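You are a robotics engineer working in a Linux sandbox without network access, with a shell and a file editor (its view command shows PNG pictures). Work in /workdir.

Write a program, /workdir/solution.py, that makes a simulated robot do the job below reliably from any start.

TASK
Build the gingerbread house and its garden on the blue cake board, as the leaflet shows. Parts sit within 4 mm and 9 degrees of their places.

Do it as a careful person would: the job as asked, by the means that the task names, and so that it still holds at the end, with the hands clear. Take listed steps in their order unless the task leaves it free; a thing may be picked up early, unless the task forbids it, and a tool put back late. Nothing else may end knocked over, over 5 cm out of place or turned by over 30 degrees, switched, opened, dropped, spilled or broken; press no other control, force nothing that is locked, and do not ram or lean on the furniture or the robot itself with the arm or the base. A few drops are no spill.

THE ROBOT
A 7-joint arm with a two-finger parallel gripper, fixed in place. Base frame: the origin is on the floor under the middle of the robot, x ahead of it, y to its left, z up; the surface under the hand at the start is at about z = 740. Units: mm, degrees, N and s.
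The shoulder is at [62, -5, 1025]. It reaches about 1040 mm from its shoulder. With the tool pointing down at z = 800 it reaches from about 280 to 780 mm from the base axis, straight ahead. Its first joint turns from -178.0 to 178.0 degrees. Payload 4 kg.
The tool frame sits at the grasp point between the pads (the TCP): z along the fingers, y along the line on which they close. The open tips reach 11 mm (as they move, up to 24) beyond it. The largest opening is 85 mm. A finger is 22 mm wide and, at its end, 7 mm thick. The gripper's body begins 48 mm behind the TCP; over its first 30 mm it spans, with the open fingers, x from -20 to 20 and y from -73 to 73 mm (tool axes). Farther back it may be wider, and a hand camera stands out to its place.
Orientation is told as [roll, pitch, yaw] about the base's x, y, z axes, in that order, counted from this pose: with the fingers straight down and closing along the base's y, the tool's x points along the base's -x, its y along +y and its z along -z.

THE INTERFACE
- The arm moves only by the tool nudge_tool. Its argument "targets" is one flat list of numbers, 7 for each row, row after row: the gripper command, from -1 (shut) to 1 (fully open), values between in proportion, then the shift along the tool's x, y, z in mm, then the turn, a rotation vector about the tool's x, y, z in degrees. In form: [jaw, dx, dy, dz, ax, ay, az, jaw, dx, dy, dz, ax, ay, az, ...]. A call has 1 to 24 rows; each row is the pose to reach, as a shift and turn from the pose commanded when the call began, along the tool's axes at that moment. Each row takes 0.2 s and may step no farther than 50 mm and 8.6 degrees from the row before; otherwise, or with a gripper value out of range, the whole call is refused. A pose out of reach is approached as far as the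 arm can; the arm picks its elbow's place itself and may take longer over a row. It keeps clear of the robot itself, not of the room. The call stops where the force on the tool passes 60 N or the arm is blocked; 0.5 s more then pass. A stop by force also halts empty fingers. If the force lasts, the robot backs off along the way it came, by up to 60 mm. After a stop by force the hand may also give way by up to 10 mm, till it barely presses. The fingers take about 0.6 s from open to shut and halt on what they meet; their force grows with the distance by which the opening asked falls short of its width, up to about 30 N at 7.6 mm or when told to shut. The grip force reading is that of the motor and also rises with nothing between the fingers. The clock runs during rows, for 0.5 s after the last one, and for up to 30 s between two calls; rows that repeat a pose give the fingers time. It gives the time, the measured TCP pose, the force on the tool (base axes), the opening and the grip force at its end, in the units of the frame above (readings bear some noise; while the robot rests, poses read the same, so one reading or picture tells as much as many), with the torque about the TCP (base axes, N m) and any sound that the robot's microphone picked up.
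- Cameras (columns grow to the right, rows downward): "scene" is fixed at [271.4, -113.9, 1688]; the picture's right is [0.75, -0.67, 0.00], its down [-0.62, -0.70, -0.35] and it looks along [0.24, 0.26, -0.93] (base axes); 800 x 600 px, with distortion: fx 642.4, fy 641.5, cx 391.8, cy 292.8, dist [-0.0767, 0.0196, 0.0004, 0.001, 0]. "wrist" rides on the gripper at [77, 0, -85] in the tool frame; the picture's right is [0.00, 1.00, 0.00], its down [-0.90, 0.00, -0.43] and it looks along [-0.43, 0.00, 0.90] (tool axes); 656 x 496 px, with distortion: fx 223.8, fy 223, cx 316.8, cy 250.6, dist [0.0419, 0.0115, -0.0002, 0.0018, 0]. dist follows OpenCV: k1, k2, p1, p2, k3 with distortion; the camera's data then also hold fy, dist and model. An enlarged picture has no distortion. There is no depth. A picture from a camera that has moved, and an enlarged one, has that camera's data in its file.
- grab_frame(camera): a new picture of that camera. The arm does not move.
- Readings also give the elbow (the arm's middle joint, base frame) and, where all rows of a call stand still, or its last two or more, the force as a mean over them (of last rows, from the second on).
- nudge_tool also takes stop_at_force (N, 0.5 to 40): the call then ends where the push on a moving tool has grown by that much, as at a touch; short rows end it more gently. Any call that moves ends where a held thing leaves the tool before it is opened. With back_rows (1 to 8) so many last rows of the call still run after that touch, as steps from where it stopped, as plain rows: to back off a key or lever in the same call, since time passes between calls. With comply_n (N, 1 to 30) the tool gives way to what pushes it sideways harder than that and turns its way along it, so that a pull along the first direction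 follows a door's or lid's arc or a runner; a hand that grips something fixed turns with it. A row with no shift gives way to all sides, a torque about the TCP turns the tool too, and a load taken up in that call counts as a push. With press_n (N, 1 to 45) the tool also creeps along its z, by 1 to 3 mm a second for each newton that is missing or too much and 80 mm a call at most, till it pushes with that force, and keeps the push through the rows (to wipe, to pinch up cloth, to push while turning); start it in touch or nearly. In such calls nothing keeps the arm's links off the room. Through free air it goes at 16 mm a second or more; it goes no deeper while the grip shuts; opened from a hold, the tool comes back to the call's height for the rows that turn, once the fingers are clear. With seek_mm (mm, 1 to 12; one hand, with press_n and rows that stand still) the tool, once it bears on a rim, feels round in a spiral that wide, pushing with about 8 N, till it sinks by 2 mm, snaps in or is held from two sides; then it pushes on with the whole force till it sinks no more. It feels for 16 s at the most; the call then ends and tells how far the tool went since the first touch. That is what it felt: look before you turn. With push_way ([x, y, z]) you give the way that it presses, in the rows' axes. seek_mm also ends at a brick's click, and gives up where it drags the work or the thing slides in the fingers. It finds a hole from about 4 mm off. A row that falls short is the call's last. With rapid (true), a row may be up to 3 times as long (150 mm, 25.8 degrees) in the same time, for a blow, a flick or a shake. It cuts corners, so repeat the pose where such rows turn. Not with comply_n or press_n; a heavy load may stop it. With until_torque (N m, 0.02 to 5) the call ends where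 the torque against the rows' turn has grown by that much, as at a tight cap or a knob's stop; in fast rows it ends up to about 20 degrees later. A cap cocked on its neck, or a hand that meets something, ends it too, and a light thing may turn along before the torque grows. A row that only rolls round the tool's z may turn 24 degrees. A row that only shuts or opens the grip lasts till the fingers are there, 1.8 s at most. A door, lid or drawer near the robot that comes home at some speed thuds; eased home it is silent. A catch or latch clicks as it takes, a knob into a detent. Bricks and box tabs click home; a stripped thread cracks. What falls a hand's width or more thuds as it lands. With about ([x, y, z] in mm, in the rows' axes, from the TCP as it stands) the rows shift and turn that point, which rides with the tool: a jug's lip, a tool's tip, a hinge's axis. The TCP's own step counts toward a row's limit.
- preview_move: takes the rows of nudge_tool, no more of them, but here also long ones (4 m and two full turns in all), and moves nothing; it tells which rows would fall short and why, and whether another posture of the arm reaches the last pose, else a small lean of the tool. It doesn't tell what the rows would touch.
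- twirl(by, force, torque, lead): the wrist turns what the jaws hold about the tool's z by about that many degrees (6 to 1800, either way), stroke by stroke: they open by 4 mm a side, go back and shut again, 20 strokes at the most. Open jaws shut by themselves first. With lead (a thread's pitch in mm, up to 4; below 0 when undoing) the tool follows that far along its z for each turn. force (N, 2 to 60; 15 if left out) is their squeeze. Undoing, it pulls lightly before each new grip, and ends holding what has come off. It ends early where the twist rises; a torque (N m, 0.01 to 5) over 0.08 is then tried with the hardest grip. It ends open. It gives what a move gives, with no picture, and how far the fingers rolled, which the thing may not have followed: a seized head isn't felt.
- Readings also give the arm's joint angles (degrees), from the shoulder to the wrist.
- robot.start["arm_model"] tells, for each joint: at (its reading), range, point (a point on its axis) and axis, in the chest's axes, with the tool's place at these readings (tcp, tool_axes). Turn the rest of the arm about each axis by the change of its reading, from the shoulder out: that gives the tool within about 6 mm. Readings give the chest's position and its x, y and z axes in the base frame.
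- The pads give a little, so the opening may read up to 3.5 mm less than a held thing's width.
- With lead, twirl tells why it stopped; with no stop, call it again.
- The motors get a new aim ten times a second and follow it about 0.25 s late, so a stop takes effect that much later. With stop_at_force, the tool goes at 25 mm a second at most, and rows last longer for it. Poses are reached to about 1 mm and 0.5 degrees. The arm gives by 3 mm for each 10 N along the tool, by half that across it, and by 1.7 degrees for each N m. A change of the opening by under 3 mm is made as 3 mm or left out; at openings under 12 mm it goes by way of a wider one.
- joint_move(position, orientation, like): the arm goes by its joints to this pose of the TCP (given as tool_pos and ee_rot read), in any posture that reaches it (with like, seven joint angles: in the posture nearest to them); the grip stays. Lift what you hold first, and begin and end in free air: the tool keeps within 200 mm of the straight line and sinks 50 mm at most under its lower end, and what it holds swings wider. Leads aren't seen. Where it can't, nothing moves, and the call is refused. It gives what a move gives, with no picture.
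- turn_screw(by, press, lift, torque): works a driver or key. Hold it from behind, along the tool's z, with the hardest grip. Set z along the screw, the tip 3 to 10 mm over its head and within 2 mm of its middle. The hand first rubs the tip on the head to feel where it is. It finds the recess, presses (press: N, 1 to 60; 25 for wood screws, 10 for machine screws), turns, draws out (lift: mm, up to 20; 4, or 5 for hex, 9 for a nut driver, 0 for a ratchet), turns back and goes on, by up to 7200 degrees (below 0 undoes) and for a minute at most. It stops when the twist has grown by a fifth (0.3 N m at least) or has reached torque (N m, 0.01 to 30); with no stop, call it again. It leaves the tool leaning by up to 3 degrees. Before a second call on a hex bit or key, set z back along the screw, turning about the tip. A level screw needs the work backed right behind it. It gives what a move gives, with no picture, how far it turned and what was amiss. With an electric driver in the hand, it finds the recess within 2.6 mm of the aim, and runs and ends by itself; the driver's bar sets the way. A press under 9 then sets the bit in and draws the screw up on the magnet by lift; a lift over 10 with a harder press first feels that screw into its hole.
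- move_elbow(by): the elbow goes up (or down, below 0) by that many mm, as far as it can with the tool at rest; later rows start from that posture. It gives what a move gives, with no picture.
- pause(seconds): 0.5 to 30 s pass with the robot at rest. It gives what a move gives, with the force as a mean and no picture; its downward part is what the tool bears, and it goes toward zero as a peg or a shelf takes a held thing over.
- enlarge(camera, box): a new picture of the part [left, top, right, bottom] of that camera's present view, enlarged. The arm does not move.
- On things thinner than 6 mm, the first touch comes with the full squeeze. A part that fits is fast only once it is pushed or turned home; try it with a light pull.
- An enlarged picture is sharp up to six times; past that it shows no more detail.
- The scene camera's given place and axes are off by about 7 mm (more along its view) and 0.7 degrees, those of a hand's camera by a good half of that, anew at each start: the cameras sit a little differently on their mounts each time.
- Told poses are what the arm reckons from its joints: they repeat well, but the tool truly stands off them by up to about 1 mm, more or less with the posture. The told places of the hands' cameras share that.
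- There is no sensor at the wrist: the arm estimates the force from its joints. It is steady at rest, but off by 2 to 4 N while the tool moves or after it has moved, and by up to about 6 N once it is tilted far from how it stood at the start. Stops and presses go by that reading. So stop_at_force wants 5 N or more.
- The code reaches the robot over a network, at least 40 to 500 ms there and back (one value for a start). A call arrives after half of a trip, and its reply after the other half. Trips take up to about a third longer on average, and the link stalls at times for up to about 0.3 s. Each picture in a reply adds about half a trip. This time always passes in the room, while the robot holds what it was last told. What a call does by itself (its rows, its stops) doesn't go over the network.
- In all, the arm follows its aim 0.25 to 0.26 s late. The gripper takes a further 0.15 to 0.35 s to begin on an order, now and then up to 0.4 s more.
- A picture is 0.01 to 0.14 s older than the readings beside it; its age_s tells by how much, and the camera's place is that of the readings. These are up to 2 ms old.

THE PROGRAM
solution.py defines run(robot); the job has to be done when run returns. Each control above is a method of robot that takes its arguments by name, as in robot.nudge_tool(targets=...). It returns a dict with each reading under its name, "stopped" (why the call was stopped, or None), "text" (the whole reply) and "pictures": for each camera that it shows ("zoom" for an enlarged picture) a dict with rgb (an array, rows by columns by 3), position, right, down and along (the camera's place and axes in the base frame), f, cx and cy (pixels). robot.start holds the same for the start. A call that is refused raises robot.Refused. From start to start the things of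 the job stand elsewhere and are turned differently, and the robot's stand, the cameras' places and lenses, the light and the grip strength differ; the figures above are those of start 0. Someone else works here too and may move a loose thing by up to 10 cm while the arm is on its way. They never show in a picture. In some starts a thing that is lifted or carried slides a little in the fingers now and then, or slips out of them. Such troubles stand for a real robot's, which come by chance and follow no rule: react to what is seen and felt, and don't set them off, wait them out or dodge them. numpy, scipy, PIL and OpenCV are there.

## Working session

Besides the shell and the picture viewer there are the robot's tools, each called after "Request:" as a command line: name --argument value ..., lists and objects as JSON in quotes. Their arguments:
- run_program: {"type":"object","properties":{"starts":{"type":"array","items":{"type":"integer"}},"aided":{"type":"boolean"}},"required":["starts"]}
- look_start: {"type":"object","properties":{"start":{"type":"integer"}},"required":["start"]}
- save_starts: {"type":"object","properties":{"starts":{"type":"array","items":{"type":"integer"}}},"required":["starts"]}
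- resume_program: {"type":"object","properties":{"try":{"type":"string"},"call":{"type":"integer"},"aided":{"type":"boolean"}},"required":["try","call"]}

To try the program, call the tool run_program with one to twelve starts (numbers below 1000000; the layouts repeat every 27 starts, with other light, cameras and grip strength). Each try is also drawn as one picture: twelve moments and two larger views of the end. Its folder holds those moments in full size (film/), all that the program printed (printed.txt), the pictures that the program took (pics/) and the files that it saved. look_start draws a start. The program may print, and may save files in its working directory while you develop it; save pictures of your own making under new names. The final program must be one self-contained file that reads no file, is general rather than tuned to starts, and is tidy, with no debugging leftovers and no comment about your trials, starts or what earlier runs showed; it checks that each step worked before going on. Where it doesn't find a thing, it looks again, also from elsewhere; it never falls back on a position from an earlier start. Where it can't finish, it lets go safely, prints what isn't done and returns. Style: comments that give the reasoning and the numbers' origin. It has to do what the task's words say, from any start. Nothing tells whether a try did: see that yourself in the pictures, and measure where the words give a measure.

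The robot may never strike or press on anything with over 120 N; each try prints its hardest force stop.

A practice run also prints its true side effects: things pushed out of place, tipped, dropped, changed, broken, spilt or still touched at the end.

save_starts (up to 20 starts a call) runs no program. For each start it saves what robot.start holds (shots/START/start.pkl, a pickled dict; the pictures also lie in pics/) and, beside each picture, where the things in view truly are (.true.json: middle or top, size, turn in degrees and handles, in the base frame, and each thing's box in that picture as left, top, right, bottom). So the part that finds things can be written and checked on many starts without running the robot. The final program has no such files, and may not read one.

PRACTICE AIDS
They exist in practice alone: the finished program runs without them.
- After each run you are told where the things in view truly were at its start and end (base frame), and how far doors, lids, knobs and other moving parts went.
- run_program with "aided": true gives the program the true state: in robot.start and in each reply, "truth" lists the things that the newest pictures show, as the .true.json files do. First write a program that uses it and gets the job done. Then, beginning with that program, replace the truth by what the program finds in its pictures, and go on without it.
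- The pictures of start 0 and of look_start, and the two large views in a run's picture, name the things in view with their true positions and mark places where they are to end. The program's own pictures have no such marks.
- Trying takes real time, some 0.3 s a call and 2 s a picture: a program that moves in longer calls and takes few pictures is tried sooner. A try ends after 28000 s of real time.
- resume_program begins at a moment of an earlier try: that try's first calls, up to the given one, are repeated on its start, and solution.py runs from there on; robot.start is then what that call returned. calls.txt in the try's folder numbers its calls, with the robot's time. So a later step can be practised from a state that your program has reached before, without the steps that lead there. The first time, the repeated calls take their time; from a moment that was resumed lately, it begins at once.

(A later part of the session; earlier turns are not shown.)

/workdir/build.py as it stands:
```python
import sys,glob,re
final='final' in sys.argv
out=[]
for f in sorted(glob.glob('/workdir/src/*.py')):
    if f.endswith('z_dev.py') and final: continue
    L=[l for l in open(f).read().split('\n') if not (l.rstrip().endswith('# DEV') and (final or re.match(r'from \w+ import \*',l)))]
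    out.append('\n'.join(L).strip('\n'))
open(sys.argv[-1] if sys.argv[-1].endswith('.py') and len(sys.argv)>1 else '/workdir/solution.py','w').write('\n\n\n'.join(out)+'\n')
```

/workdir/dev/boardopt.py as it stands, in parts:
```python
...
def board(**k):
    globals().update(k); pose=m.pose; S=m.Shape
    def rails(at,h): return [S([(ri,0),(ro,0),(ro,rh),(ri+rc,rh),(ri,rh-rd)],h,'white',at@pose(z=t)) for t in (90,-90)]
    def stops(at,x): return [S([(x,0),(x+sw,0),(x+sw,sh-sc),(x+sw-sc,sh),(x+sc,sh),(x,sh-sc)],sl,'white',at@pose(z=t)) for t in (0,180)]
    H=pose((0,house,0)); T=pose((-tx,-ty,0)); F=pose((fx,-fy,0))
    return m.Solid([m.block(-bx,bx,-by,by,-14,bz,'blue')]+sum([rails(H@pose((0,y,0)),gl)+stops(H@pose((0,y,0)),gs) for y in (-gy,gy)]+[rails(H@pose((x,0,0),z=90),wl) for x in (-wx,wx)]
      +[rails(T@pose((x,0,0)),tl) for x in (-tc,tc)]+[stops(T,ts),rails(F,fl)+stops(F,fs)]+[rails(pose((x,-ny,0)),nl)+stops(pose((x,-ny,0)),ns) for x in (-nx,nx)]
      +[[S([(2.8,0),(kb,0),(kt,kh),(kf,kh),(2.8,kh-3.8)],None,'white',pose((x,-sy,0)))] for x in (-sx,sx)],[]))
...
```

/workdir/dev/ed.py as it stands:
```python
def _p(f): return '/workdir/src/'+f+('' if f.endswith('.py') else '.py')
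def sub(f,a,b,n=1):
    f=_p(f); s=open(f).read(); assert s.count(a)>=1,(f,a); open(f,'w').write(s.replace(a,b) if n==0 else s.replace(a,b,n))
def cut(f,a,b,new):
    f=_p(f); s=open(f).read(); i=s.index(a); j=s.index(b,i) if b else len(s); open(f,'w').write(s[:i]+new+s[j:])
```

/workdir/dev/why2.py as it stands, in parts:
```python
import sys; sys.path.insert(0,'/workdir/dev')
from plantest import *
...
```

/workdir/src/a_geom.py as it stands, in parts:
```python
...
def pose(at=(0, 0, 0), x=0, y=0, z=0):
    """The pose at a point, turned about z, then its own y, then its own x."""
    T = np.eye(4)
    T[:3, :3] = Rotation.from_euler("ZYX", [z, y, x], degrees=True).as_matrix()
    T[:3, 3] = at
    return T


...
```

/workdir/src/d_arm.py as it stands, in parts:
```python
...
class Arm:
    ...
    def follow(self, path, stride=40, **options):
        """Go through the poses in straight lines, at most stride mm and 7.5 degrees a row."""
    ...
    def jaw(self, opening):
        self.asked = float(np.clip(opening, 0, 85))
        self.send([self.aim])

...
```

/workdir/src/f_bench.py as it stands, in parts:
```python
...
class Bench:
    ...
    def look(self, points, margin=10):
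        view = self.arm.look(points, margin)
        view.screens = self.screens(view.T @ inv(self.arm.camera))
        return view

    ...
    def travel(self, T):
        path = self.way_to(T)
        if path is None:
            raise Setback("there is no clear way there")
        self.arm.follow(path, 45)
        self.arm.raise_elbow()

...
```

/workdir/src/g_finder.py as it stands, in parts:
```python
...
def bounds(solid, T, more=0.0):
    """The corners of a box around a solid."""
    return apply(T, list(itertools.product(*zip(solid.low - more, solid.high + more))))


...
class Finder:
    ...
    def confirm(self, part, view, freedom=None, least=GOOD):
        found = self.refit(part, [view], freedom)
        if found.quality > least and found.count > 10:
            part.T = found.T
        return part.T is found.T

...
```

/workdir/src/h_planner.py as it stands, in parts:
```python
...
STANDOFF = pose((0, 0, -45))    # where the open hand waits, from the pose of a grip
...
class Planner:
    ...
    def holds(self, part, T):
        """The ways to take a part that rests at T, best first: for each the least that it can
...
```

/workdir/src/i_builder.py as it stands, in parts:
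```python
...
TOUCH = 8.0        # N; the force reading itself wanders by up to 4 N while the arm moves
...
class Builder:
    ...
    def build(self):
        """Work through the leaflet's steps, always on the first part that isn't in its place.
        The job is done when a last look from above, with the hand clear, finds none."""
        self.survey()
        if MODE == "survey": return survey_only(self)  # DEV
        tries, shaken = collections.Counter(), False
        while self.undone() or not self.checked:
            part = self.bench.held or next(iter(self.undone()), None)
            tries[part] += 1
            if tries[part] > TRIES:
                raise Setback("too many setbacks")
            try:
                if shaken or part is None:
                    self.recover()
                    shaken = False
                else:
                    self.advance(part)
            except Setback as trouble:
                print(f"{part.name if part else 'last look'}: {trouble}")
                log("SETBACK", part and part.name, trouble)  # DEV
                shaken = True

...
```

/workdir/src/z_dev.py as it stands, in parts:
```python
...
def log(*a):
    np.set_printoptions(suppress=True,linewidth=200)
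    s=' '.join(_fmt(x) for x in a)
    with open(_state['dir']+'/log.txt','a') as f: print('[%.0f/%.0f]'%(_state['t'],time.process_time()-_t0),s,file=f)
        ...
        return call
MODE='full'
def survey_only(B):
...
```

```bash
cd /workdir && sed -n 541,575p runs/026_start27/log.txt | cut -c1-170; cat > dev/pinches.py <<'E'
import glob,re,sys,collections
for d in sorted(glob.glob('/workdir/runs/02[2-9]*')+glob.glob('/workdir/runs/0[3-9]*')):
    try: L=open(d+'/log.txt').read().split('\n')
    except: continue
    seq=[];part=None;out=[]
    for l in L:
        s=l[l.find(']')+2:]
        if s.startswith('plan'): part=s[5:16]
        if s.startswith('pinch 7'): a=s.split(); seq.append('%s:%s/%s'%(a[2].rstrip('0').lstrip('0'),a[3][:3],a[4][:-1]))
        elif seq and not s.startswith('   arm'):
            if len(sys.argv)>1 or float(seq[-1].split('/')[1])>4 or len(seq)<3 or len(seq)>5: print(d[-12:],part,' '.join(seq))
            seq=[]
E
python dev/pinches.py
```

```text
[643/101] plan left fence 0.10 board w 7.00 tilts 6.40 0.00
[647/101]    arm [425.2, 215.8, 840.4] [0.4, 6.4, -85.6] o18.2 g0.0 F[0.1, -0.9, 0.0] q[10, 32, -23, 110, 11, 37, 56]   [-0.33 -0.1   0.45 -0.18  0.01  0.01]
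[647/101] confirm left fence q1.00/1.00 s0.73 n75 at [425.2 224.9 758.4] ypr [-85.5   6.4   0.2]
[647/101] take true-est [ 0.1 -0.3 -0.8] tilt 6/6 yaw 94.0/-85
[650/101]    arm [425.3, 220.6, 796.1] [0.4, 6.3, -85.5] o17.5 g0.0 F[0.9, -0.3, 0.0] q[12, 37, -21, 112, 14, 30, 54]   [-0.06 -0.07  0.06 -0.21 -0.09  0.  ]
[651/101]    arm [425.5, 220.6, 796.3] [0.4, 6.3, -85.6] o12.9 g0.0 F[1.0, -0.3, 0.0] q[12, 37, -21, 112, 14, 30, 54]   [-0.04  0.14 -0.15 -0.21 -0.09  0.1 ]
[652/101]    arm [425.4, 220.6, 796.2] [0.4, 6.3, -85.6] o7.6 g0.0 F[0.9, -0.4, 0.0] q[12, 37, -21, 112, 14, 30, 54]   [-0.04  0.01 -0.02 -0.19 -0.08  0.1 ]
[652/101] pinch 7.00 0.10 7.60 0.00
[653/101]    arm [425.5, 220.6, 796.2] [0.4, 6.3, -85.6] o12.9 g0.0 F[1.0, -0.3, 0.1] q[12, 37, -21, 112, 14, 30, 54]   [-0.04  0.11 -0.02 -0.18 -0.07  0.09]
[654/101]    arm [425.3, 220.7, 796.2] [0.4, 6.3, -85.6] o0.0 g0.0 F[1.3, -0.7, 0.1] q[12, 37, -21, 112, 14, 30, 54]  crash [ 0.09 -0.1  -0.   -0.17 -0.07  0.08]
[654/101] pinch 7.00 0.40 0.00 0.00
[655/101]    arm [425.5, 220.6, 796.3] [0.4, 6.3, -85.6] o12.9 g0.0 F[1.0, -0.8, 0.1] q[12, 37, -21, 112, 14, 30, 54]   [-0.04  0.11 -0.11 -0.15 -0.06  0.08]
[657/101]    arm [425.5, 220.6, 796.2] [0.4, 6.3, -85.6] o5.9 g0.0 F[1.0, -0.7, 0.1] q[12, 37, -21, 112, 14, 30, 54]   [-0.04  0.09  0.01 -0.14 -0.06  0.07]
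[657/101] pinch 7.00 0.55 5.90 0.00
[658/101]    arm [425.5, 220.6, 796.3] [0.4, 6.3, -85.6] o12.9 g0.1 F[1.0, -0.7, 0.1] q[12, 37, -21, 112, 14, 30, 54]   [-0.02  0.07 -0.09 -0.13 -0.06  0.07]
[659/101]    arm [425.5, 220.6, 796.2] [0.4, 6.3, -85.6] o5.9 g0.1 F[1.0, -0.8, 0.1] q[12, 37, -21, 112, 14, 30, 54]   [-0.03  0.06  0.03 -0.12 -0.05  0.06]
[659/101] pinch 7.00 0.70 5.90 0.10
[660/101]    arm [425.6, 220.6, 796.3] [0.4, 6.3, -85.6] o12.9 g0.0 F[1.0, -0.8, 0.1] q[12, 37, -21, 112, 14, 30, 54]   [-0.02  0.14 -0.08 -0.12 -0.05  0.06]
[661/101]    arm [425.6, 220.6, 796.3] [0.4, 6.3, -85.6] o5.9 g0.0 F[1.0, -0.8, 0.1] q[12, 37, -21, 112, 14, 30, 54]   [-0.01  0.12 -0.06 -0.11 -0.04  0.05]
[661/101] pinch 7.00 0.85 5.90 0.00
[662/101]    arm [425.6, 220.6, 796.3] [0.4, 6.3, -85.6] o12.9 g0.1 F[1.0, -0.8, 0.1] q[12, 37, -21, 112, 14, 30, 54]   [-0.01  0.09 -0.05 -0.1  -0.04  0.05]
[664/101]    arm [425.6, 220.6, 796.3] [0.4, 6.3, -85.6] o5.6 g0.0 F[1.0, -0.7, 0.0] q[12, 37, -21, 112, 14, 30, 54]   [-0.01  0.07 -0.04 -0.09 -0.04  0.05]
[664/101] pinch 7.00 1.00 5.60 0.00
[664/101]    arm [425.6, 220.6, 796.3] [0.4, 6.3, -85.6] o12.9 g0.0 F[1.0, -0.8, 0.1] q[12, 37, -21, 112, 14, 30, 54]   [-0.01  0.06 -0.03 -0.09 -0.04  0.04]
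[666/101]    arm [425.6, 220.6, 796.3] [0.4, 6.3, -85.6] o5.6 g0.0 F[1.1, -0.7, 0.1] q[12, 37, -21, 112, 14, 30, 54]   [-0.01  0.05 -0.03 -0.08 -0.03  0.04]
[666/101] pinch 7.00 1.15 5.60 0.00
[666/101] SETBACK left fence the fingers didn't close on it
[667/101]    arm [425.6, 220.6, 796.3] [0.4, 6.3, -85.6] o17.5 g0.1 F[1.0, -0.7, 0.1] q[12, 37, -21, 112, 14, 30, 54]   [-0.    0.04 -0.02 -0.07 -0.03  0.04]
[669/101]    arm [425.5, 215.8, 841.0] [0.4, 6.4, -85.6] o17.5 g0.1 F[-1.5, -2.0, -0.8] q[9, 32, -24, 110, 11, 37, 56]   [ 0.17 -0.18  0.03 -0.07  0.07  0.04]
[674/101]    arm [388.8, -35.4, 1099.2] [0.1, 19.7, 174.9] o17.5 g0.1 F[-0.1, -0.4, 0.7] q[-6, -12, 1, 110, 0, 62, 2]   [ 0.11  0.02  0.89 -0.07 -0.3  -0.09]
[674/101] MOVED gingerbread fence [-9903.0, -7948.0, -59984.0] 94.00 6 pic 98
[676/101]    arm [373.7, 112.9, 1099.9] [-0.1, 20.0, -163.0] o17.5 g0.1 F[0.2, -1.4, -1.2] q[5, -12, -12, 110, -3, 62, 1]   [ 0.32 -0.07  0.22  0.17 -0.   -0.19]
[679/101]    arm [304.0, 244.4, 1099.9] [0.1, 19.8, -141.2] o17.5 g0.0 F[-0.2, -0.9, -1.4] q[15, -10, -26, 108, -4, 62, -1]   [ 0.02  0.02  0.11 -0.1  -0.2   0.  ]
[679/102] board q0.90/0.85 s0.64 n3056 at [527.1 158.8 753.9] ypr [-85.6  -0.   -0. ]
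[679/102] flat holder q0.80/0.57 s0.49 n180 at [462.6 -68.3 750. ] ypr [-0.  0. -0.]
s/022_start0 window gabl .4:7.2/1.9 .55:7.2/3.9
s/022_start0 left side p .4:6.8/3.3
s/022_start0 pointed tre .4:7.2/3.2
s/022_start2 window gabl .4:7.2/0.2 .55:7.2/2.7
s/022_start2 door gable  .4:7.2/3.8
s/022_start2 door gable  .4:7.5/0.7 .55:7.5/0.7 .7:6.0/29.2
/022_start22 door gable  .4:6.8/2.5
/022_start22 right side  .4:7.3/2.1 .55:7.3/2.5
/022_start22 forked tree .4:6.8/2.8
/022_start22 pointed tre .4:6.8/2.4
s/022_start3 window gabl .4:6.8/2.1 .55:6.8/3.3
s/022_start5 window gabl .4:7.2/4.6
s/022_start7 door gable  .4:6.8/4.1
s/024_start0 window gabl .1:7.2/2.5
s/024_start0 door gable  .1:7.5/0.0 .4:6.8/3.4
s/024_start0 forked tree .1:6.8/2.8
s/024_start0 pointed tre .1:7.5/0.1 .4:7.2/3.6
s/024_start2 door gable  .1:7.5/0.0 .4:7.2/0.1 .55:6.8/2.2 .7:6.8/4.2
s/024_start2 figure 0.00 .1:7.2/1.4 .4:7.2/3.2
s/024_start2 left fence  .1:7.5/0.0 .4:6.8/4.2
s/024_start3 window gabl .1:6.8/1.7 .4:6.8/3.1
s/024_start3 forked tree .1:8.1/0.0 .4:6.8/3.1
s/024_start3 pointed tre .1:7.6/0.0 .4:7.3/3.2
s/024_start3 figure 0.02 .1:6.8/0.6 .4:6.8/3.7
s/024_start3 figure 0.27 .1:6.8/3.6
s/024_start3 left fence  .1:7.6/0.0 .4:7.3/4.3
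/024_start44 window gabl .1:7.1/1.5 .4:7.1/3.0
/024_start44 door gable  .1:7.6/0.0 .4:7.6/0.1 .55:7.1/0.7 .7:7.1/1.9 .85:7.1/2.2 1.:7.1/3.8
/024_start44 forked tree .1:6.9/3.0
/024_start44 pointed tre .1:7.6/0.1 .4:7.1/3.3
/025_start30 right side  .1:7.6/0.1 .4:7.1/0.1 .55:6.9/0.5 .7:6.9/2.3 .85:6.9/2.3 1.:6.9/2.8
/025_start30 forked tree .1:7.6/0.1 .4:7.1/0.1 .55:6.9/0.8 .7:6.9/2.1 .85:6.9/2.0 1.:6.9/2.7
/025_start30 forked tree .1:7.6/0.1 .4:6.9/3.1
/025_start30 pointed tre .1:7.6/0.1 .4:7.6/0.0 .55:7.1/0.1 .7:7.1/0.8 .85:7.1/2.2 1.:7.1/3.0
/025_start32 pointed tre .1:7.5/0.0 .4:7.1/3.1
/025_start32 left fence  .1:6.8/2.5
/026_start27 forked tree .1:7.3/3.6
/026_start27 pointed tre .1:7.6/0.1 .4:7.3/4.0
/026_start27 figure 0.03 .1:6.9/0.0 .4:6.9/3.1
/026_start27 left fence  .1:6.9/3.3
/026_start27 left fence  .1:7.6/0.0 .4:0.0/0.0 .55:5.9/0.0 .7:5.9/0.1 .85:5.9/0.0 1.:5.6/0.0 1.15:5.6/0.0
/026_start29 pointed tre .1:7.7/0.2 .4:7.3/4.2
/026_start29 figure 0.00 .1:6.6/1.0 .4:6.6/3.2
/026_start29 figure 0.16 .1:8.0/0.0 .4:6.6/4.0
/026_start29 left fence  .1:8.0/0.0 .4:7.3/3.2
/026_start34 window gabl .1:7.1/2.2 .4:7.1/3.3
/026_start34 forked tree .1:7.6/0.1 .4:6.7/3.6
/026_start34 figure 0.00 .1:6.7/0.6 .4:6.7/3.4
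/026_start34 left fence  .1:8.0/0.0 .4:6.7/3.3
/026_start49 pointed tre .1:7.4/0.1 .4:7.0/3.6
/026_start49 figure 0.00 .1:7.0/0.3 .4:6.6/2.6
/026_start49 left fence  .1:8.2/0.1 .4:6.6/3.4
/026_start51 window gabl .1:7.1/0.1 .4:6.7/0.0 .55:6.7/2.0 .7:6.7/2.0 .85:6.7/1.9 1.:6.7/2.3
/026_start51 door gable  .1:7.6/0.0 .4:7.6/0.1 .55:7.1/0.2 .7:7.1/0.5 .85:7.1/1.9 1.:7.1/2.2
/026_start51 right side  .1:7.6/0.0 .4:7.1/0.1 .55:7.1/0.2 .7:6.7/1.7 .85:6.7/2.1 1.:6.7/1.9
/026_start51 forked tree .1:7.6/0.1 .4:7.6/0.1 .55:7.1/0.1 .7:6.7/1.7 .85:6.7/1.4 1.:6.7/2.2
/026_start51 pointed tre .1:8.0/0.0 .4:7.1/2.5
```

```bash
cd /workdir && cat >> src/z_dev.py <<'E'
def pinch_test(B):
    arm,b=B.arm,B.bench; f=open('pinch.txt','w'); k=int(abs(b.board.T[0,3]))
    for i,p in enumerate([p for p in b.parts if p.kind.flat]):
        try:
            g=B.planner.holds(p,p.T)[0][1]; arm.asked=g.wide; b.travel(p.T@g.T@STANDOFF); B.finder.confirm(p,b.look(bounds(p.solid,p.T,15)))
            off,yaw,pre=[(0,0,13),(0.7,0,13),(0,1.0,13),(0,0,10.5),(0,0,19)][(i+k)%5]
            T=p.T@g.T@pose((0,off,0),z=yaw); arm.follow([T@STANDOFF@pose(15*Z),T],10,stop_at_force=TOUCH); row=[]
            for ask in np.repeat(np.arange(7.4,5.0,-0.12),2):
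                arm.jaw(pre); arm.jaw(ask); r=arm.robot.pause(seconds=0.5) if len(row)%4==3 else None
                row.append('%.2f:%.1f/%.1f'%(ask,arm.opening,arm.squeeze)+('' if r is None else '(%.1f/%.1f)'%(r['opening'],r['grasp_force'])))
                if arm.opening<3 or arm.squeeze>12 or (ask<6.3 and arm.squeeze<0.3 and arm.opening<ask+0.1): break
            print(p.name,off,yaw,pre,' '.join(row),file=f,flush=True)
            arm.jaw(g.wide); arm.follow([T@STANDOFF],15)
        except Setback as e: print(p.name,e)
E
sed -i "s/^MODE='full'/MODE='pinch'/" src/z_dev.py; python - <<'E'
import sys; sys.path.insert(0,'/workdir/dev')
from ed import *
sub('i_builder','''        if MODE == "survey": return survey_only(self)  # DEV''','''        if MODE != "full": return {"survey": survey_only, "pinch": pinch_test}[MODE](self)  # DEV''')
E
python build.py
```

```text
(no output)
```

Request:
run_program --starts '[27,29]' --aided true

```text
start 27: the program ran to its end; ended at 1053 s after 833 calls; force stops 0; side effects: gable back broken; tree low broken; figure broken; fence broken; fence broken; picture: runs/027_start27/film.png
truly, at the start (base frame, mm): blue cake board middle [528.0, 159.0, 754.0], turned -86.0 degrees; gingerbread window gable middle [572.0, 387.0, 803.0], turned -90.0 degrees; gingerbread door gable middle [617.0, 387.0, 803.0], turned -90.0 degrees; gingerbread side piece middle [347.0, 389.0, 781.0], turned -90.0 degrees; gingerbread side piece middle [392.0, 389.0, 781.0], turned -90.0 degrees; gingerbread roof piece middle [428.0, -68.0, 762.0], turned 0.0 degrees; gingerbread roof piece middle [520.0, -68.0, 762.0], turned 0.0 degrees; gingerbread chimney middle [655.0, -58.0, 751.0], turned 106.0 degrees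; forked tree half middle [482.0, 388.0, 783.0], turned -90.0 degrees; pointed tree half middle [527.0, 388.0, 793.0], turned -90.0 degrees; gingerbread figure middle [437.0, 388.0, 783.0], turned -90.0 degrees; red lollipop middle [582.0, -94.0, 758.0], turned -14.0 degrees; yellow lollipop middle [599.0, -23.0, 784.0], turned -90.0 degrees; gingerbread fence middle [323.0, -68.0, 766.0], turned -90.0 degrees; gingerbread fence middle [365.0, -68.0, 766.0], turned -90.0 degrees; slotted holder middle [482.0, 388.0, 749.0], turned -90.0 degrees
truly, at the end (base frame, mm): blue cake board middle [528.0, 159.0, 754.0], turned -86.0 degrees; gingerbread window gable middle [-3903.0, -7948.0, -59947.0], turned -91.0 degrees; gingerbread door gable middle [618.0, 387.0, 803.0], turned -90.0 degrees; gingerbread side piece middle [347.0, 389.0, 781.0], turned -90.0 degrees; gingerbread side piece middle [392.0, 389.0, 781.0], turned -90.0 degrees; gingerbread roof piece middle [428.0, -68.0, 762.0], turned 0.0 degrees; gingerbread roof piece middle [520.0, -68.0, 762.0], turned 0.0 degrees; gingerbread chimney middle [655.0, -58.0, 751.0], turned 106.0 degrees; forked tree half middle [-4903.0, -7948.0, -59967.0], turned -90.0 degrees; pointed tree half middle [527.0, 388.0, 793.0], turned -91.0 degrees; gingerbread figure middle [-6903.0, -7947.0, -59967.0], turned -91.0 degrees; red lollipop middle [582.0, -93.0, 757.0], turned -14.0 degrees; yellow lollipop middle [601.0, -24.0, 784.0], turned -90.0 degrees; gingerbread fence middle [324.0, -68.0, 766.0], turned -90.0 degrees; gingerbread fence middle [365.0, -68.0, 766.0], turned -90.0 degrees; flat holder middle [464.0, -68.0, 752.0], turned -90.0 degrees
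All parts are in their places.

start 29: the program ran to its end; ended at 1292 s after 870 calls; force stops 0; side effects: gable door broken; gable back broken; tree low broken; figure broken; wall broken; fence broken; picture: runs/027_start29/film.png
truly, at the start (base frame, mm): blue cake board middle [508.0, 214.0, 754.0], turned 10.0 degrees; gingerbread window gable middle [603.0, 438.0, 803.0], turned -90.0 degrees; gingerbread door gable middle [648.0, 438.0, 803.0], turned -90.0 degrees; gingerbread side piece middle [378.0, 438.0, 781.0], turned -90.0 degrees; gingerbread side piece middle [423.0, 438.0, 781.0], turned -90.0 degrees; gingerbread roof piece middle [478.0, -18.0, 762.0], turned 0.0 degrees; gingerbread roof piece middle [570.0, -18.0, 762.0], turned 0.0 degrees; gingerbread chimney middle [648.0, -18.0, 768.0], turned -90.0 degrees; forked tree half middle [513.0, 438.0, 783.0], turned -90.0 degrees; pointed tree half middle [558.0, 438.0, 793.0], turned -90.0 degrees; gingerbread figure middle [468.0, 438.0, 783.0], turned -90.0 degrees; red lollipop middle [647.0, -66.0, 784.0], turned -90.0 degrees; yellow lollipop middle [650.0, 27.0, 784.0], turned -90.0 degrees; gingerbread fence middle [373.0, -18.0, 766.0], turned -90.0 degrees; gingerbread fence middle [415.0, -18.0, 766.0], turned -90.0 degrees; flat holder middle [513.0, -18.0, 752.0], turned -90.0 degrees
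truly, at the end (base frame, mm): blue cake board middle [508.0, 214.0, 754.0], turned 10.0 degrees; gingerbread window gable middle [-3853.0, -7898.0, -59947.0], turned -91.0 degrees; gingerbread door gable middle [-2853.0, -7899.0, -59947.0], turned -90.0 degrees; gingerbread side piece middle [-8853.0, -7896.0, -59969.0], turned -90.0 degrees; gingerbread side piece middle [423.0, 438.0, 781.0], turned -90.0 degrees; gingerbread roof piece middle [478.0, -18.0, 762.0], turned 0.0 degrees; gingerbread roof piece middle [570.0, -18.0, 762.0], turned 0.0 degrees; gingerbread chimney middle [648.0, -18.0, 768.0], turned -90.0 degrees; forked tree half middle [514.0, 438.0, 783.0], turned -90.0 degrees; pointed tree half middle [558.0, 438.0, 793.0], turned -91.0 degrees; gingerbread figure middle [468.0, 438.0, 783.0], turned -90.0 degrees; red lollipop middle [646.0, -67.0, 784.0], turned -89.0 degrees; yellow lollipop middle [650.0, 26.0, 784.0], turned -90.0 degrees; gingerbread fence middle [373.0, -18.0, 766.0], turned -90.0 degrees; gingerbread fence middle [415.0, -18.0, 766.0], turned -90.0 degrees; flat holder middle [513.0, -18.0, 752.0], turned -90.0 degrees
All parts are in their places.
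```

```bash
cd /workdir && for f in runs/027_*/pinch.txt; do echo $f; python - $f <<'E'
import sys
for l in open(sys.argv[1]):
    a=l.split(); i=next(k for k,x in enumerate(a) if ':' in x); out=[]
    for k,x in enumerate(a[i:]): out.append(x if k%2==0 else x.split(':')[1])
    print(' '.join(a[:i]),'|',' '.join(out[4:]))
E
done
```

```text
runs/027_start27/pinch.txt
window gable 0 1.0 13 | 7.16:7.6/0.0 7.3/0.0 7.04:7.3/1.7 7.6/0.1(7.6/0.0) 6.92:7.6/0.0 7.3/0.1 6.80:7.3/1.5 7.6/0.0(7.6/0.1) 6.68:7.6/0.0 7.3/0.1 6.56:7.3/1.2 7.3/2.8(7.3/3.1) 6.44:7.3/3.6 7.3/4.0 6.32:7.3/4.3 7.3/4.3(7.3/4.6) 6.20:7.3/4.0 7.3/4.7 6.08:7.3/3.9 7.3/4.0(7.3/4.1) 5.96:7.3/3.8 7.3/4.1 5.84:7.3/4.6 7.3/4.0(6.9/3.4) 5.72:7.3/4.2 7.3/3.9 5.60:7.3/3.8 7.3/4.3(7.3/4.7) 5.48:7.3/4.1 7.3/4.5 5.36:7.3/3.8 7.3/3.5(7.3/4.1) 5.24:7.3/4.8 7.3/3.9 5.12:7.3/4.5 7.3/4.2(7.3/4.1) 5.00:5.9/28.0
door gable 0 0 10.5 | 7.16:7.3/0.8 7.3/1.9 7.04:6.9/2.4 6.9/0.1(6.9/0.1) 6.92:6.9/2.5 7.6/0.0 6.80:7.6/0.1 6.9/1.3(6.9/0.8) 6.68:6.9/1.8 6.9/2.9 6.56:6.9/2.9 6.9/3.1(6.9/3.3) 6.44:6.9/3.3 6.9/1.6 6.32:6.9/2.8 6.9/4.2(6.9/4.1) 6.20:6.9/4.1 6.9/4.1 6.08:6.9/4.1 6.9/4.4(6.9/4.5) 5.96:6.9/4.6 6.9/4.1 5.84:6.9/4.3 6.9/4.0(6.9/3.9) 5.72:6.9/4.3 6.9/3.9 5.60:6.9/4.5 6.9/4.3(6.9/3.7) 5.48:6.9/4.4 6.9/3.6 5.36:6.9/4.5 6.9/4.2(6.9/3.8) 5.24:6.9/4.6 6.9/4.3 5.12:6.9/4.4 6.9/4.7(6.9/4.5) 5.00:6.9/3.9 6.9/4.3
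left side piece 0 0 19 | 7.16:6.9/2.4 7.6/0.1 7.04:7.6/0.1 6.9/0.1(6.9/0.1) 6.92:6.9/2.5 7.6/0.1 6.80:7.3/0.0 6.9/0.8(6.9/0.5) 6.68:6.9/2.2 7.6/0.2 6.56:7.3/0.0 6.9/0.9(6.9/1.0) 6.44:6.9/2.6 6.9/3.9 6.32:6.9/4.4 6.9/3.9(6.9/3.8) 6.20:6.9/4.4 6.9/3.6 6.08:6.9/4.3 6.9/4.1(6.9/3.8) 5.96:6.9/4.3 6.9/4.4 5.84:6.9/3.7 6.9/4.0(6.9/3.7) 5.72:6.9/4.4 6.9/4.3 5.60:6.9/4.1 6.9/3.8(6.9/4.1) 5.48:6.9/3.4 6.9/4.3 5.36:6.9/4.3 6.9/4.3(6.9/3.8) 5.24:6.9/4.6 6.9/3.9 5.12:6.9/3.9 6.9/4.2(6.9/4.1) 5.00:6.9/4.2 6.9/4.4
right side piece 0 0 13 | 7.16:6.9/1.0 7.9/0.0 7.04:7.6/0.1 7.6/0.1(7.6/0.1) 6.92:7.3/0.1 6.9/1.9 6.80:7.6/0.1 7.6/0.0(7.6/0.1) 6.68:7.3/0.0 6.9/1.5 6.56:6.9/2.8 6.9/4.0(6.9/3.6) 6.44:6.9/4.6 6.9/4.1 6.32:6.9/3.6 6.9/4.0(6.9/4.2) 6.20:6.9/4.8 6.9/4.0 6.08:6.9/3.7 6.9/4.2(6.9/3.6) 5.96:6.9/3.7 6.9/3.8 5.84:6.9/4.4 6.9/4.8(6.9/4.3) 5.72:6.9/4.5 6.9/4.0 5.60:6.9/4.1 6.9/4.3(6.9/3.8) 5.48:6.9/4.6 6.9/4.2 5.36:6.9/4.5 6.9/4.9(6.9/3.4) 5.24:6.9/4.1 6.9/4.7 5.12:6.9/4.5 6.9/4.2(6.9/4.2) 5.00:6.9/4.5 6.9/4.5
forked tree half 0.7 0 13 | 7.16:6.9/1.4 7.9/0.0 7.04:7.9/0.1 7.6/0.0(7.6/0.1) 6.92:7.6/0.0 7.3/0.0 6.80:6.9/1.2 6.9/3.3(6.9/3.1) 6.68:6.9/3.3 6.9/3.6 6.56:6.9/4.0 6.9/3.7(6.9/3.3) 6.44:6.9/3.4 6.9/3.4 6.32:6.9/3.4 6.9/3.4(6.9/2.9) 6.20:6.9/3.5 6.9/3.7 6.08:6.9/3.2 6.9/3.5(6.9/3.7) 5.96:6.9/4.0 6.9/3.8 5.84:6.9/3.6 6.9/3.0(6.9/3.6) 5.72:6.9/3.5 6.9/3.8 5.60:6.9/3.9 6.9/3.5(6.9/3.9) 5.48:6.9/4.0 6.9/3.7 5.36:7.9/30.8
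pointed tree half 0 1.0 13 | 7.16:7.9/0.1 7.9/0.2 7.04:7.3/2.6 7.6/0.0(7.6/0.0) 6.92:7.6/0.0 7.3/0.2 6.80:7.3/2.4 7.6/0.0(7.6/0.1) 6.68:7.6/0.0 7.3/0.0 6.56:7.3/2.1 7.3/3.6(7.3/3.4) 6.44:7.3/4.0 7.3/4.5 6.32:7.3/4.6 7.3/4.3(7.3/4.6) 6.20:7.3/3.9 7.3/4.1 6.08:7.3/3.9 7.3/4.2(7.3/4.5) 5.96:7.3/3.9 7.3/4.5 5.84:7.3/4.2 7.3/4.2(7.3/4.2) 5.72:7.3/3.9 7.3/3.9 5.60:7.3/4.1 7.3/4.1(7.3/4.2) 5.48:7.3/3.9 7.3/4.5 5.36:7.3/4.0 7.3/4.6(7.3/4.2) 5.24:7.3/4.4 7.3/4.1 5.12:7.3/3.6 7.3/4.8(7.3/4.5) 5.00:7.3/4.0 7.3/4.4
figure 0 0 10.5 | 7.16:7.9/0.1 7.9/0.1 7.04:6.9/1.8 6.9/2.3(6.9/2.3) 6.92:6.9/2.3 6.9/2.4 6.80:7.3/0.0 6.9/1.0(6.9/0.4) 6.68:6.9/3.0 6.9/3.5 6.56:7.3/3.6 7.3/3.4(7.3/3.1) 6.44:7.3/3.4 7.3/3.8 6.32:6.9/3.8 7.3/3.5(7.3/3.7) 6.20:7.3/3.4 7.3/3.9 6.08:7.3/3.8 7.3/4.0(7.3/3.9) 5.96:7.3/2.9 7.3/3.9 5.84:7.3/3.7 7.3/3.4(6.9/4.0) 5.72:7.3/3.9 7.3/3.1 5.60:7.3/3.3 7.3/4.2(7.3/3.7) 5.48:7.3/3.8 7.3/3.6 5.36:13.9/25.2
left fence 0 0 19 | 7.16:7.3/1.5 7.6/0.1 7.04:7.6/0.1 7.3/0.1(7.3/0.2) 6.92:7.3/1.4 6.9/2.7 6.80:7.6/0.1 7.3/0.1(7.3/0.0) 6.68:6.9/0.8 6.9/3.5 6.56:7.3/3.5 7.3/23.3(7.3/2.3)
right fence 0 0 13 | 7.16:6.9/1.9 7.6/0.1 7.04:7.6/0.0 7.3/0.1(7.3/0.0) 6.92:6.9/0.5 6.9/2.4 6.80:7.6/0.1 7.3/0.1(7.3/0.0) 6.68:6.9/1.2 6.9/2.8 6.56:6.9/3.6 7.6/0.0(7.6/0.0) 6.44:6.9/0.0 6.9/3.1 6.32:6.9/3.7 6.9/4.1(6.9/4.4) 6.20:6.9/3.5 6.9/4.5 6.08:6.9/4.1 6.9/3.8(6.9/3.8) 5.96:6.9/3.8 6.9/3.6 5.84:6.9/3.8 6.9/3.7(6.9/3.9) 5.72:6.9/4.3 6.9/4.5 5.60:6.9/4.0 6.9/3.9(6.9/3.6) 5.48:6.9/4.3 6.9/3.6 5.36:6.9/3.9 6.9/4.2(6.9/4.6) 5.24:6.9/3.9 6.9/4.1 5.12:6.9/4.5 6.9/4.3(6.9/4.6) 5.00:6.9/28.7
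runs/027_start29/pinch.txt
window gable 0 1.0 13 | 7.16:7.7/0.0 7.3/0.1 7.04:7.3/0.2 7.3/2.8(7.3/1.8) 6.92:7.7/0.0 7.7/0.1 6.80:7.3/0.3 7.3/2.3(7.3/2.3) 6.68:7.3/3.4 7.7/0.0 6.56:7.3/0.0 7.3/1.3(7.3/1.2) 6.44:7.3/3.4 7.3/4.1 6.32:6.6/4.5 6.6/4.6(6.6/5.4) 6.20:6.6/5.0 6.6/4.6 6.08:6.6/4.5 6.6/4.3(6.6/5.0) 5.96:6.6/5.0 7.3/5.1 5.84:6.6/5.0 6.6/4.7(6.6/4.9) 5.72:6.6/4.9 6.6/5.3 5.60:6.6/4.7 6.6/4.6(6.6/4.6) 5.48:6.6/4.3 6.6/4.6 5.36:6.6/4.6 6.6/5.0(6.6/4.2) 5.24:6.6/4.5 6.6/4.1 5.12:6.6/4.3 6.6/4.3(6.6/5.0) 5.00:5.9/31.4
door gable 0 0 10.5 | 7.16:6.6/0.4 7.7/0.0 7.04:6.6/1.3 6.6/2.9(6.6/2.7) 6.92:7.7/0.0 7.7/0.0 6.80:7.7/0.0 7.7/0.1(7.7/0.1) 6.68:6.6/2.3 6.6/3.7 6.56:6.6/3.1 6.6/3.1(6.6/3.6) 6.44:6.6/3.6 6.6/4.1 6.32:6.6/4.6 7.3/0.1(7.3/0.1) 6.20:6.6/0.4 6.6/2.8 6.08:6.6/3.7 6.6/4.0(6.6/4.5) 5.96:6.6/5.1 6.6/4.4 5.84:6.6/5.4 6.6/4.6(6.6/5.2) 5.72:6.6/4.6 6.6/4.6 5.60:6.6/5.5 6.6/4.9(6.6/4.7) 5.48:6.6/4.4 6.6/5.0 5.36:6.6/5.1 6.6/4.7(6.6/4.5) 5.24:6.6/5.3 6.6/4.8 5.12:6.6/5.4 6.6/4.6(6.6/5.3) 5.00:6.6/4.9 5.9/32.8
left side piece 0 0 19 | 7.16:7.7/0.1 7.3/0.1 7.04:6.6/2.0 7.7/0.1(7.7/0.1) 6.92:7.7/0.1 7.3/0.1 6.80:6.6/1.2 6.6/2.9(6.6/3.4) 6.68:7.7/0.1 7.3/0.0 6.56:6.6/1.1 6.6/2.7(6.6/3.6) 6.44:6.6/4.0 6.6/4.5 6.32:6.6/4.8 6.6/4.4(6.6/4.7) 6.20:6.6/4.9 6.6/4.6 6.08:6.6/4.9 6.6/4.6(6.6/4.9) 5.96:6.6/4.5 6.6/5.0 5.84:6.6/4.9 6.6/4.9(6.6/4.9) 5.72:6.6/4.5 6.6/4.7 5.60:6.6/5.4 6.6/4.7(6.6/4.5) 5.48:6.6/4.4 6.6/4.3 5.36:6.6/4.9 6.6/5.1(6.6/4.6) 5.24:6.6/5.3 6.6/4.7 5.12:6.6/4.7 6.6/4.9(6.6/4.7) 5.00:5.2/0.1 4.9/0.0
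right side piece 0 0 13 | 7.16:6.6/2.0 7.7/0.0 7.04:7.7/0.0 7.3/0.0(7.3/0.1) 6.92:6.6/1.2 7.7/0.1 6.80:7.7/0.0 7.3/0.1(7.3/0.0) 6.68:6.6/0.1 6.6/3.0 6.56:6.6/4.2 7.7/0.0(7.7/0.0) 6.44:6.6/0.3 6.6/2.6 6.32:6.6/4.2 6.6/4.6(6.6/4.1) 6.20:6.6/4.4 6.6/5.2 6.08:6.6/4.6 6.6/5.3(6.6/4.8) 5.96:6.6/5.1 6.6/4.6 5.84:6.6/5.2 6.6/4.8(6.6/4.9) 5.72:6.6/5.0 6.6/4.9 5.60:6.6/4.9 6.6/4.9(6.6/5.0) 5.48:6.6/5.2 6.6/5.2 5.36:6.6/4.6 6.6/4.7(6.6/5.3) 5.24:6.6/5.1 6.6/4.9 5.12:6.6/4.4 6.6/5.1(6.6/5.1) 5.00:6.6/4.5 6.6/4.4
forked tree half 0.7 0 13 | 7.16:8.0/0.1 8.0/0.0 7.04:7.3/2.3 8.0/0.1(8.0/0.1) 6.92:7.3/3.0 8.0/0.1 6.80:7.7/0.0 7.7/0.0(7.7/0.1) 6.68:7.3/0.0 7.3/0.5 6.56:6.6/3.6 6.6/3.6(6.6/3.8) 6.44:6.6/4.4 6.6/4.4 6.32:6.6/4.3 6.6/4.2(6.6/3.9) 6.20:7.3/3.7 7.3/3.6 6.08:6.6/4.3 6.6/3.7(6.6/3.8) 5.96:6.6/4.7 6.6/4.4 5.84:6.6/3.7 6.6/4.3(6.6/4.3) 5.72:6.6/4.2 6.6/3.9 5.60:6.6/4.0 6.6/4.2(6.6/4.0) 5.48:6.6/33.2
pointed tree half 0 1.0 13 | 7.16:7.3/2.3 8.0/0.1 7.04:8.0/0.2 7.3/2.3(7.3/2.8) 6.92:7.7/0.1 7.3/0.0 6.80:7.3/1.0 7.3/1.8(7.3/2.0) 6.68:7.3/3.7 7.7/0.0 6.56:7.3/0.4 7.3/2.4(7.3/2.1) 6.44:7.3/4.0 7.3/4.6 6.32:7.3/4.3 7.3/5.0(7.3/4.7) 6.20:7.3/4.8 7.3/5.3 6.08:7.3/4.9 7.3/4.8(7.3/4.5) 5.96:7.3/5.0 7.3/5.2 5.84:7.3/4.6 7.3/4.6(7.3/4.6) 5.72:7.3/4.8 7.3/4.5 5.60:7.3/4.9 7.3/4.6(7.3/4.3) 5.48:7.3/4.9 7.3/4.6 5.36:7.3/4.3 7.3/4.5(7.3/5.1) 5.24:7.3/4.9 7.3/4.6 5.12:7.3/4.2 7.3/4.7(7.3/4.5) 5.00:7.3/4.8 7.3/5.0
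figure 0 0 10.5 | 7.16:7.7/0.1 7.3/0.1 7.04:6.6/0.2 6.6/2.1(6.6/2.1) 6.92:6.6/2.0 7.7/0.1 6.80:6.6/2.6 6.6/3.3(6.6/2.8) 6.68:6.6/3.6 6.6/1.6 6.56:6.6/2.7 6.6/3.8(6.6/4.1) 6.44:6.6/4.2 7.3/5.0 6.32:6.6/4.0 6.6/4.4(6.6/4.0) 6.20:6.6/4.2 6.6/3.9 6.08:6.6/4.2 6.6/4.5(6.6/4.3) 5.96:6.6/3.8 6.6/3.7 5.84:6.6/4.3 6.6/4.1(6.6/4.3) 5.72:6.6/4.2 6.6/4.1 5.60:6.6/3.5 7.3/4.3(6.6/3.9) 5.48:6.6/34.2
left fence 0 0 19 | 7.16:7.3/0.3 6.6/1.3 7.04:8.0/0.0 7.7/0.1(7.7/0.1) 6.92:7.7/0.1 7.3/0.1 6.80:6.6/1.2 6.6/3.2(6.6/2.8) 6.68:7.7/0.1 7.3/0.0 6.56:6.6/1.1 6.6/3.3(6.6/3.8) 6.44:6.6/4.2 6.6/4.6 6.32:6.6/4.5 6.6/4.3(6.6/4.7) 6.20:6.6/4.5 6.6/4.9 6.08:6.6/4.3 6.6/4.1(6.6/4.9) 5.96:6.6/5.1 6.6/4.7 5.84:6.6/4.4 6.6/5.2(6.6/4.5) 5.72:6.6/3.9 6.6/4.6 5.60:6.6/4.6 6.6/4.9(6.6/4.2) 5.48:6.6/4.5 6.6/4.8 5.36:6.6/4.4 6.6/4.8(6.6/4.5) 5.24:6.6/4.5 6.6/4.3 5.12:6.6/34.4
right fence 0 0 13 | 7.16:8.0/0.0 8.0/0.0 7.04:6.6/2.3 7.7/0.1(7.7/0.0) 6.92:7.7/0.1 7.3/0.0 6.80:6.6/0.8 6.6/3.7(6.6/3.5) 6.68:7.7/0.1 7.3/0.2 6.56:6.6/1.2 6.6/3.2(6.6/2.6) 6.44:6.6/4.3 6.6/4.7 6.32:6.6/4.1 6.6/4.0(6.6/4.8) 6.20:6.6/4.8 6.6/4.5 6.08:6.6/4.6 6.6/4.5(6.6/4.7) 5.96:6.6/4.2 6.6/4.9 5.84:6.6/4.9 6.6/4.5(6.6/4.8) 5.72:6.6/4.7 6.6/4.8 5.60:6.6/4.9 6.6/4.7(6.6/5.5) 5.48:6.6/5.0 6.6/4.4 5.36:6.6/5.0 6.6/5.0(6.6/4.5) 5.24:6.6/4.7 6.6/4.8 5.12:6.6/4.9 6.6/5.0(6.6/5.1) 5.00:6.6/33.6
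```

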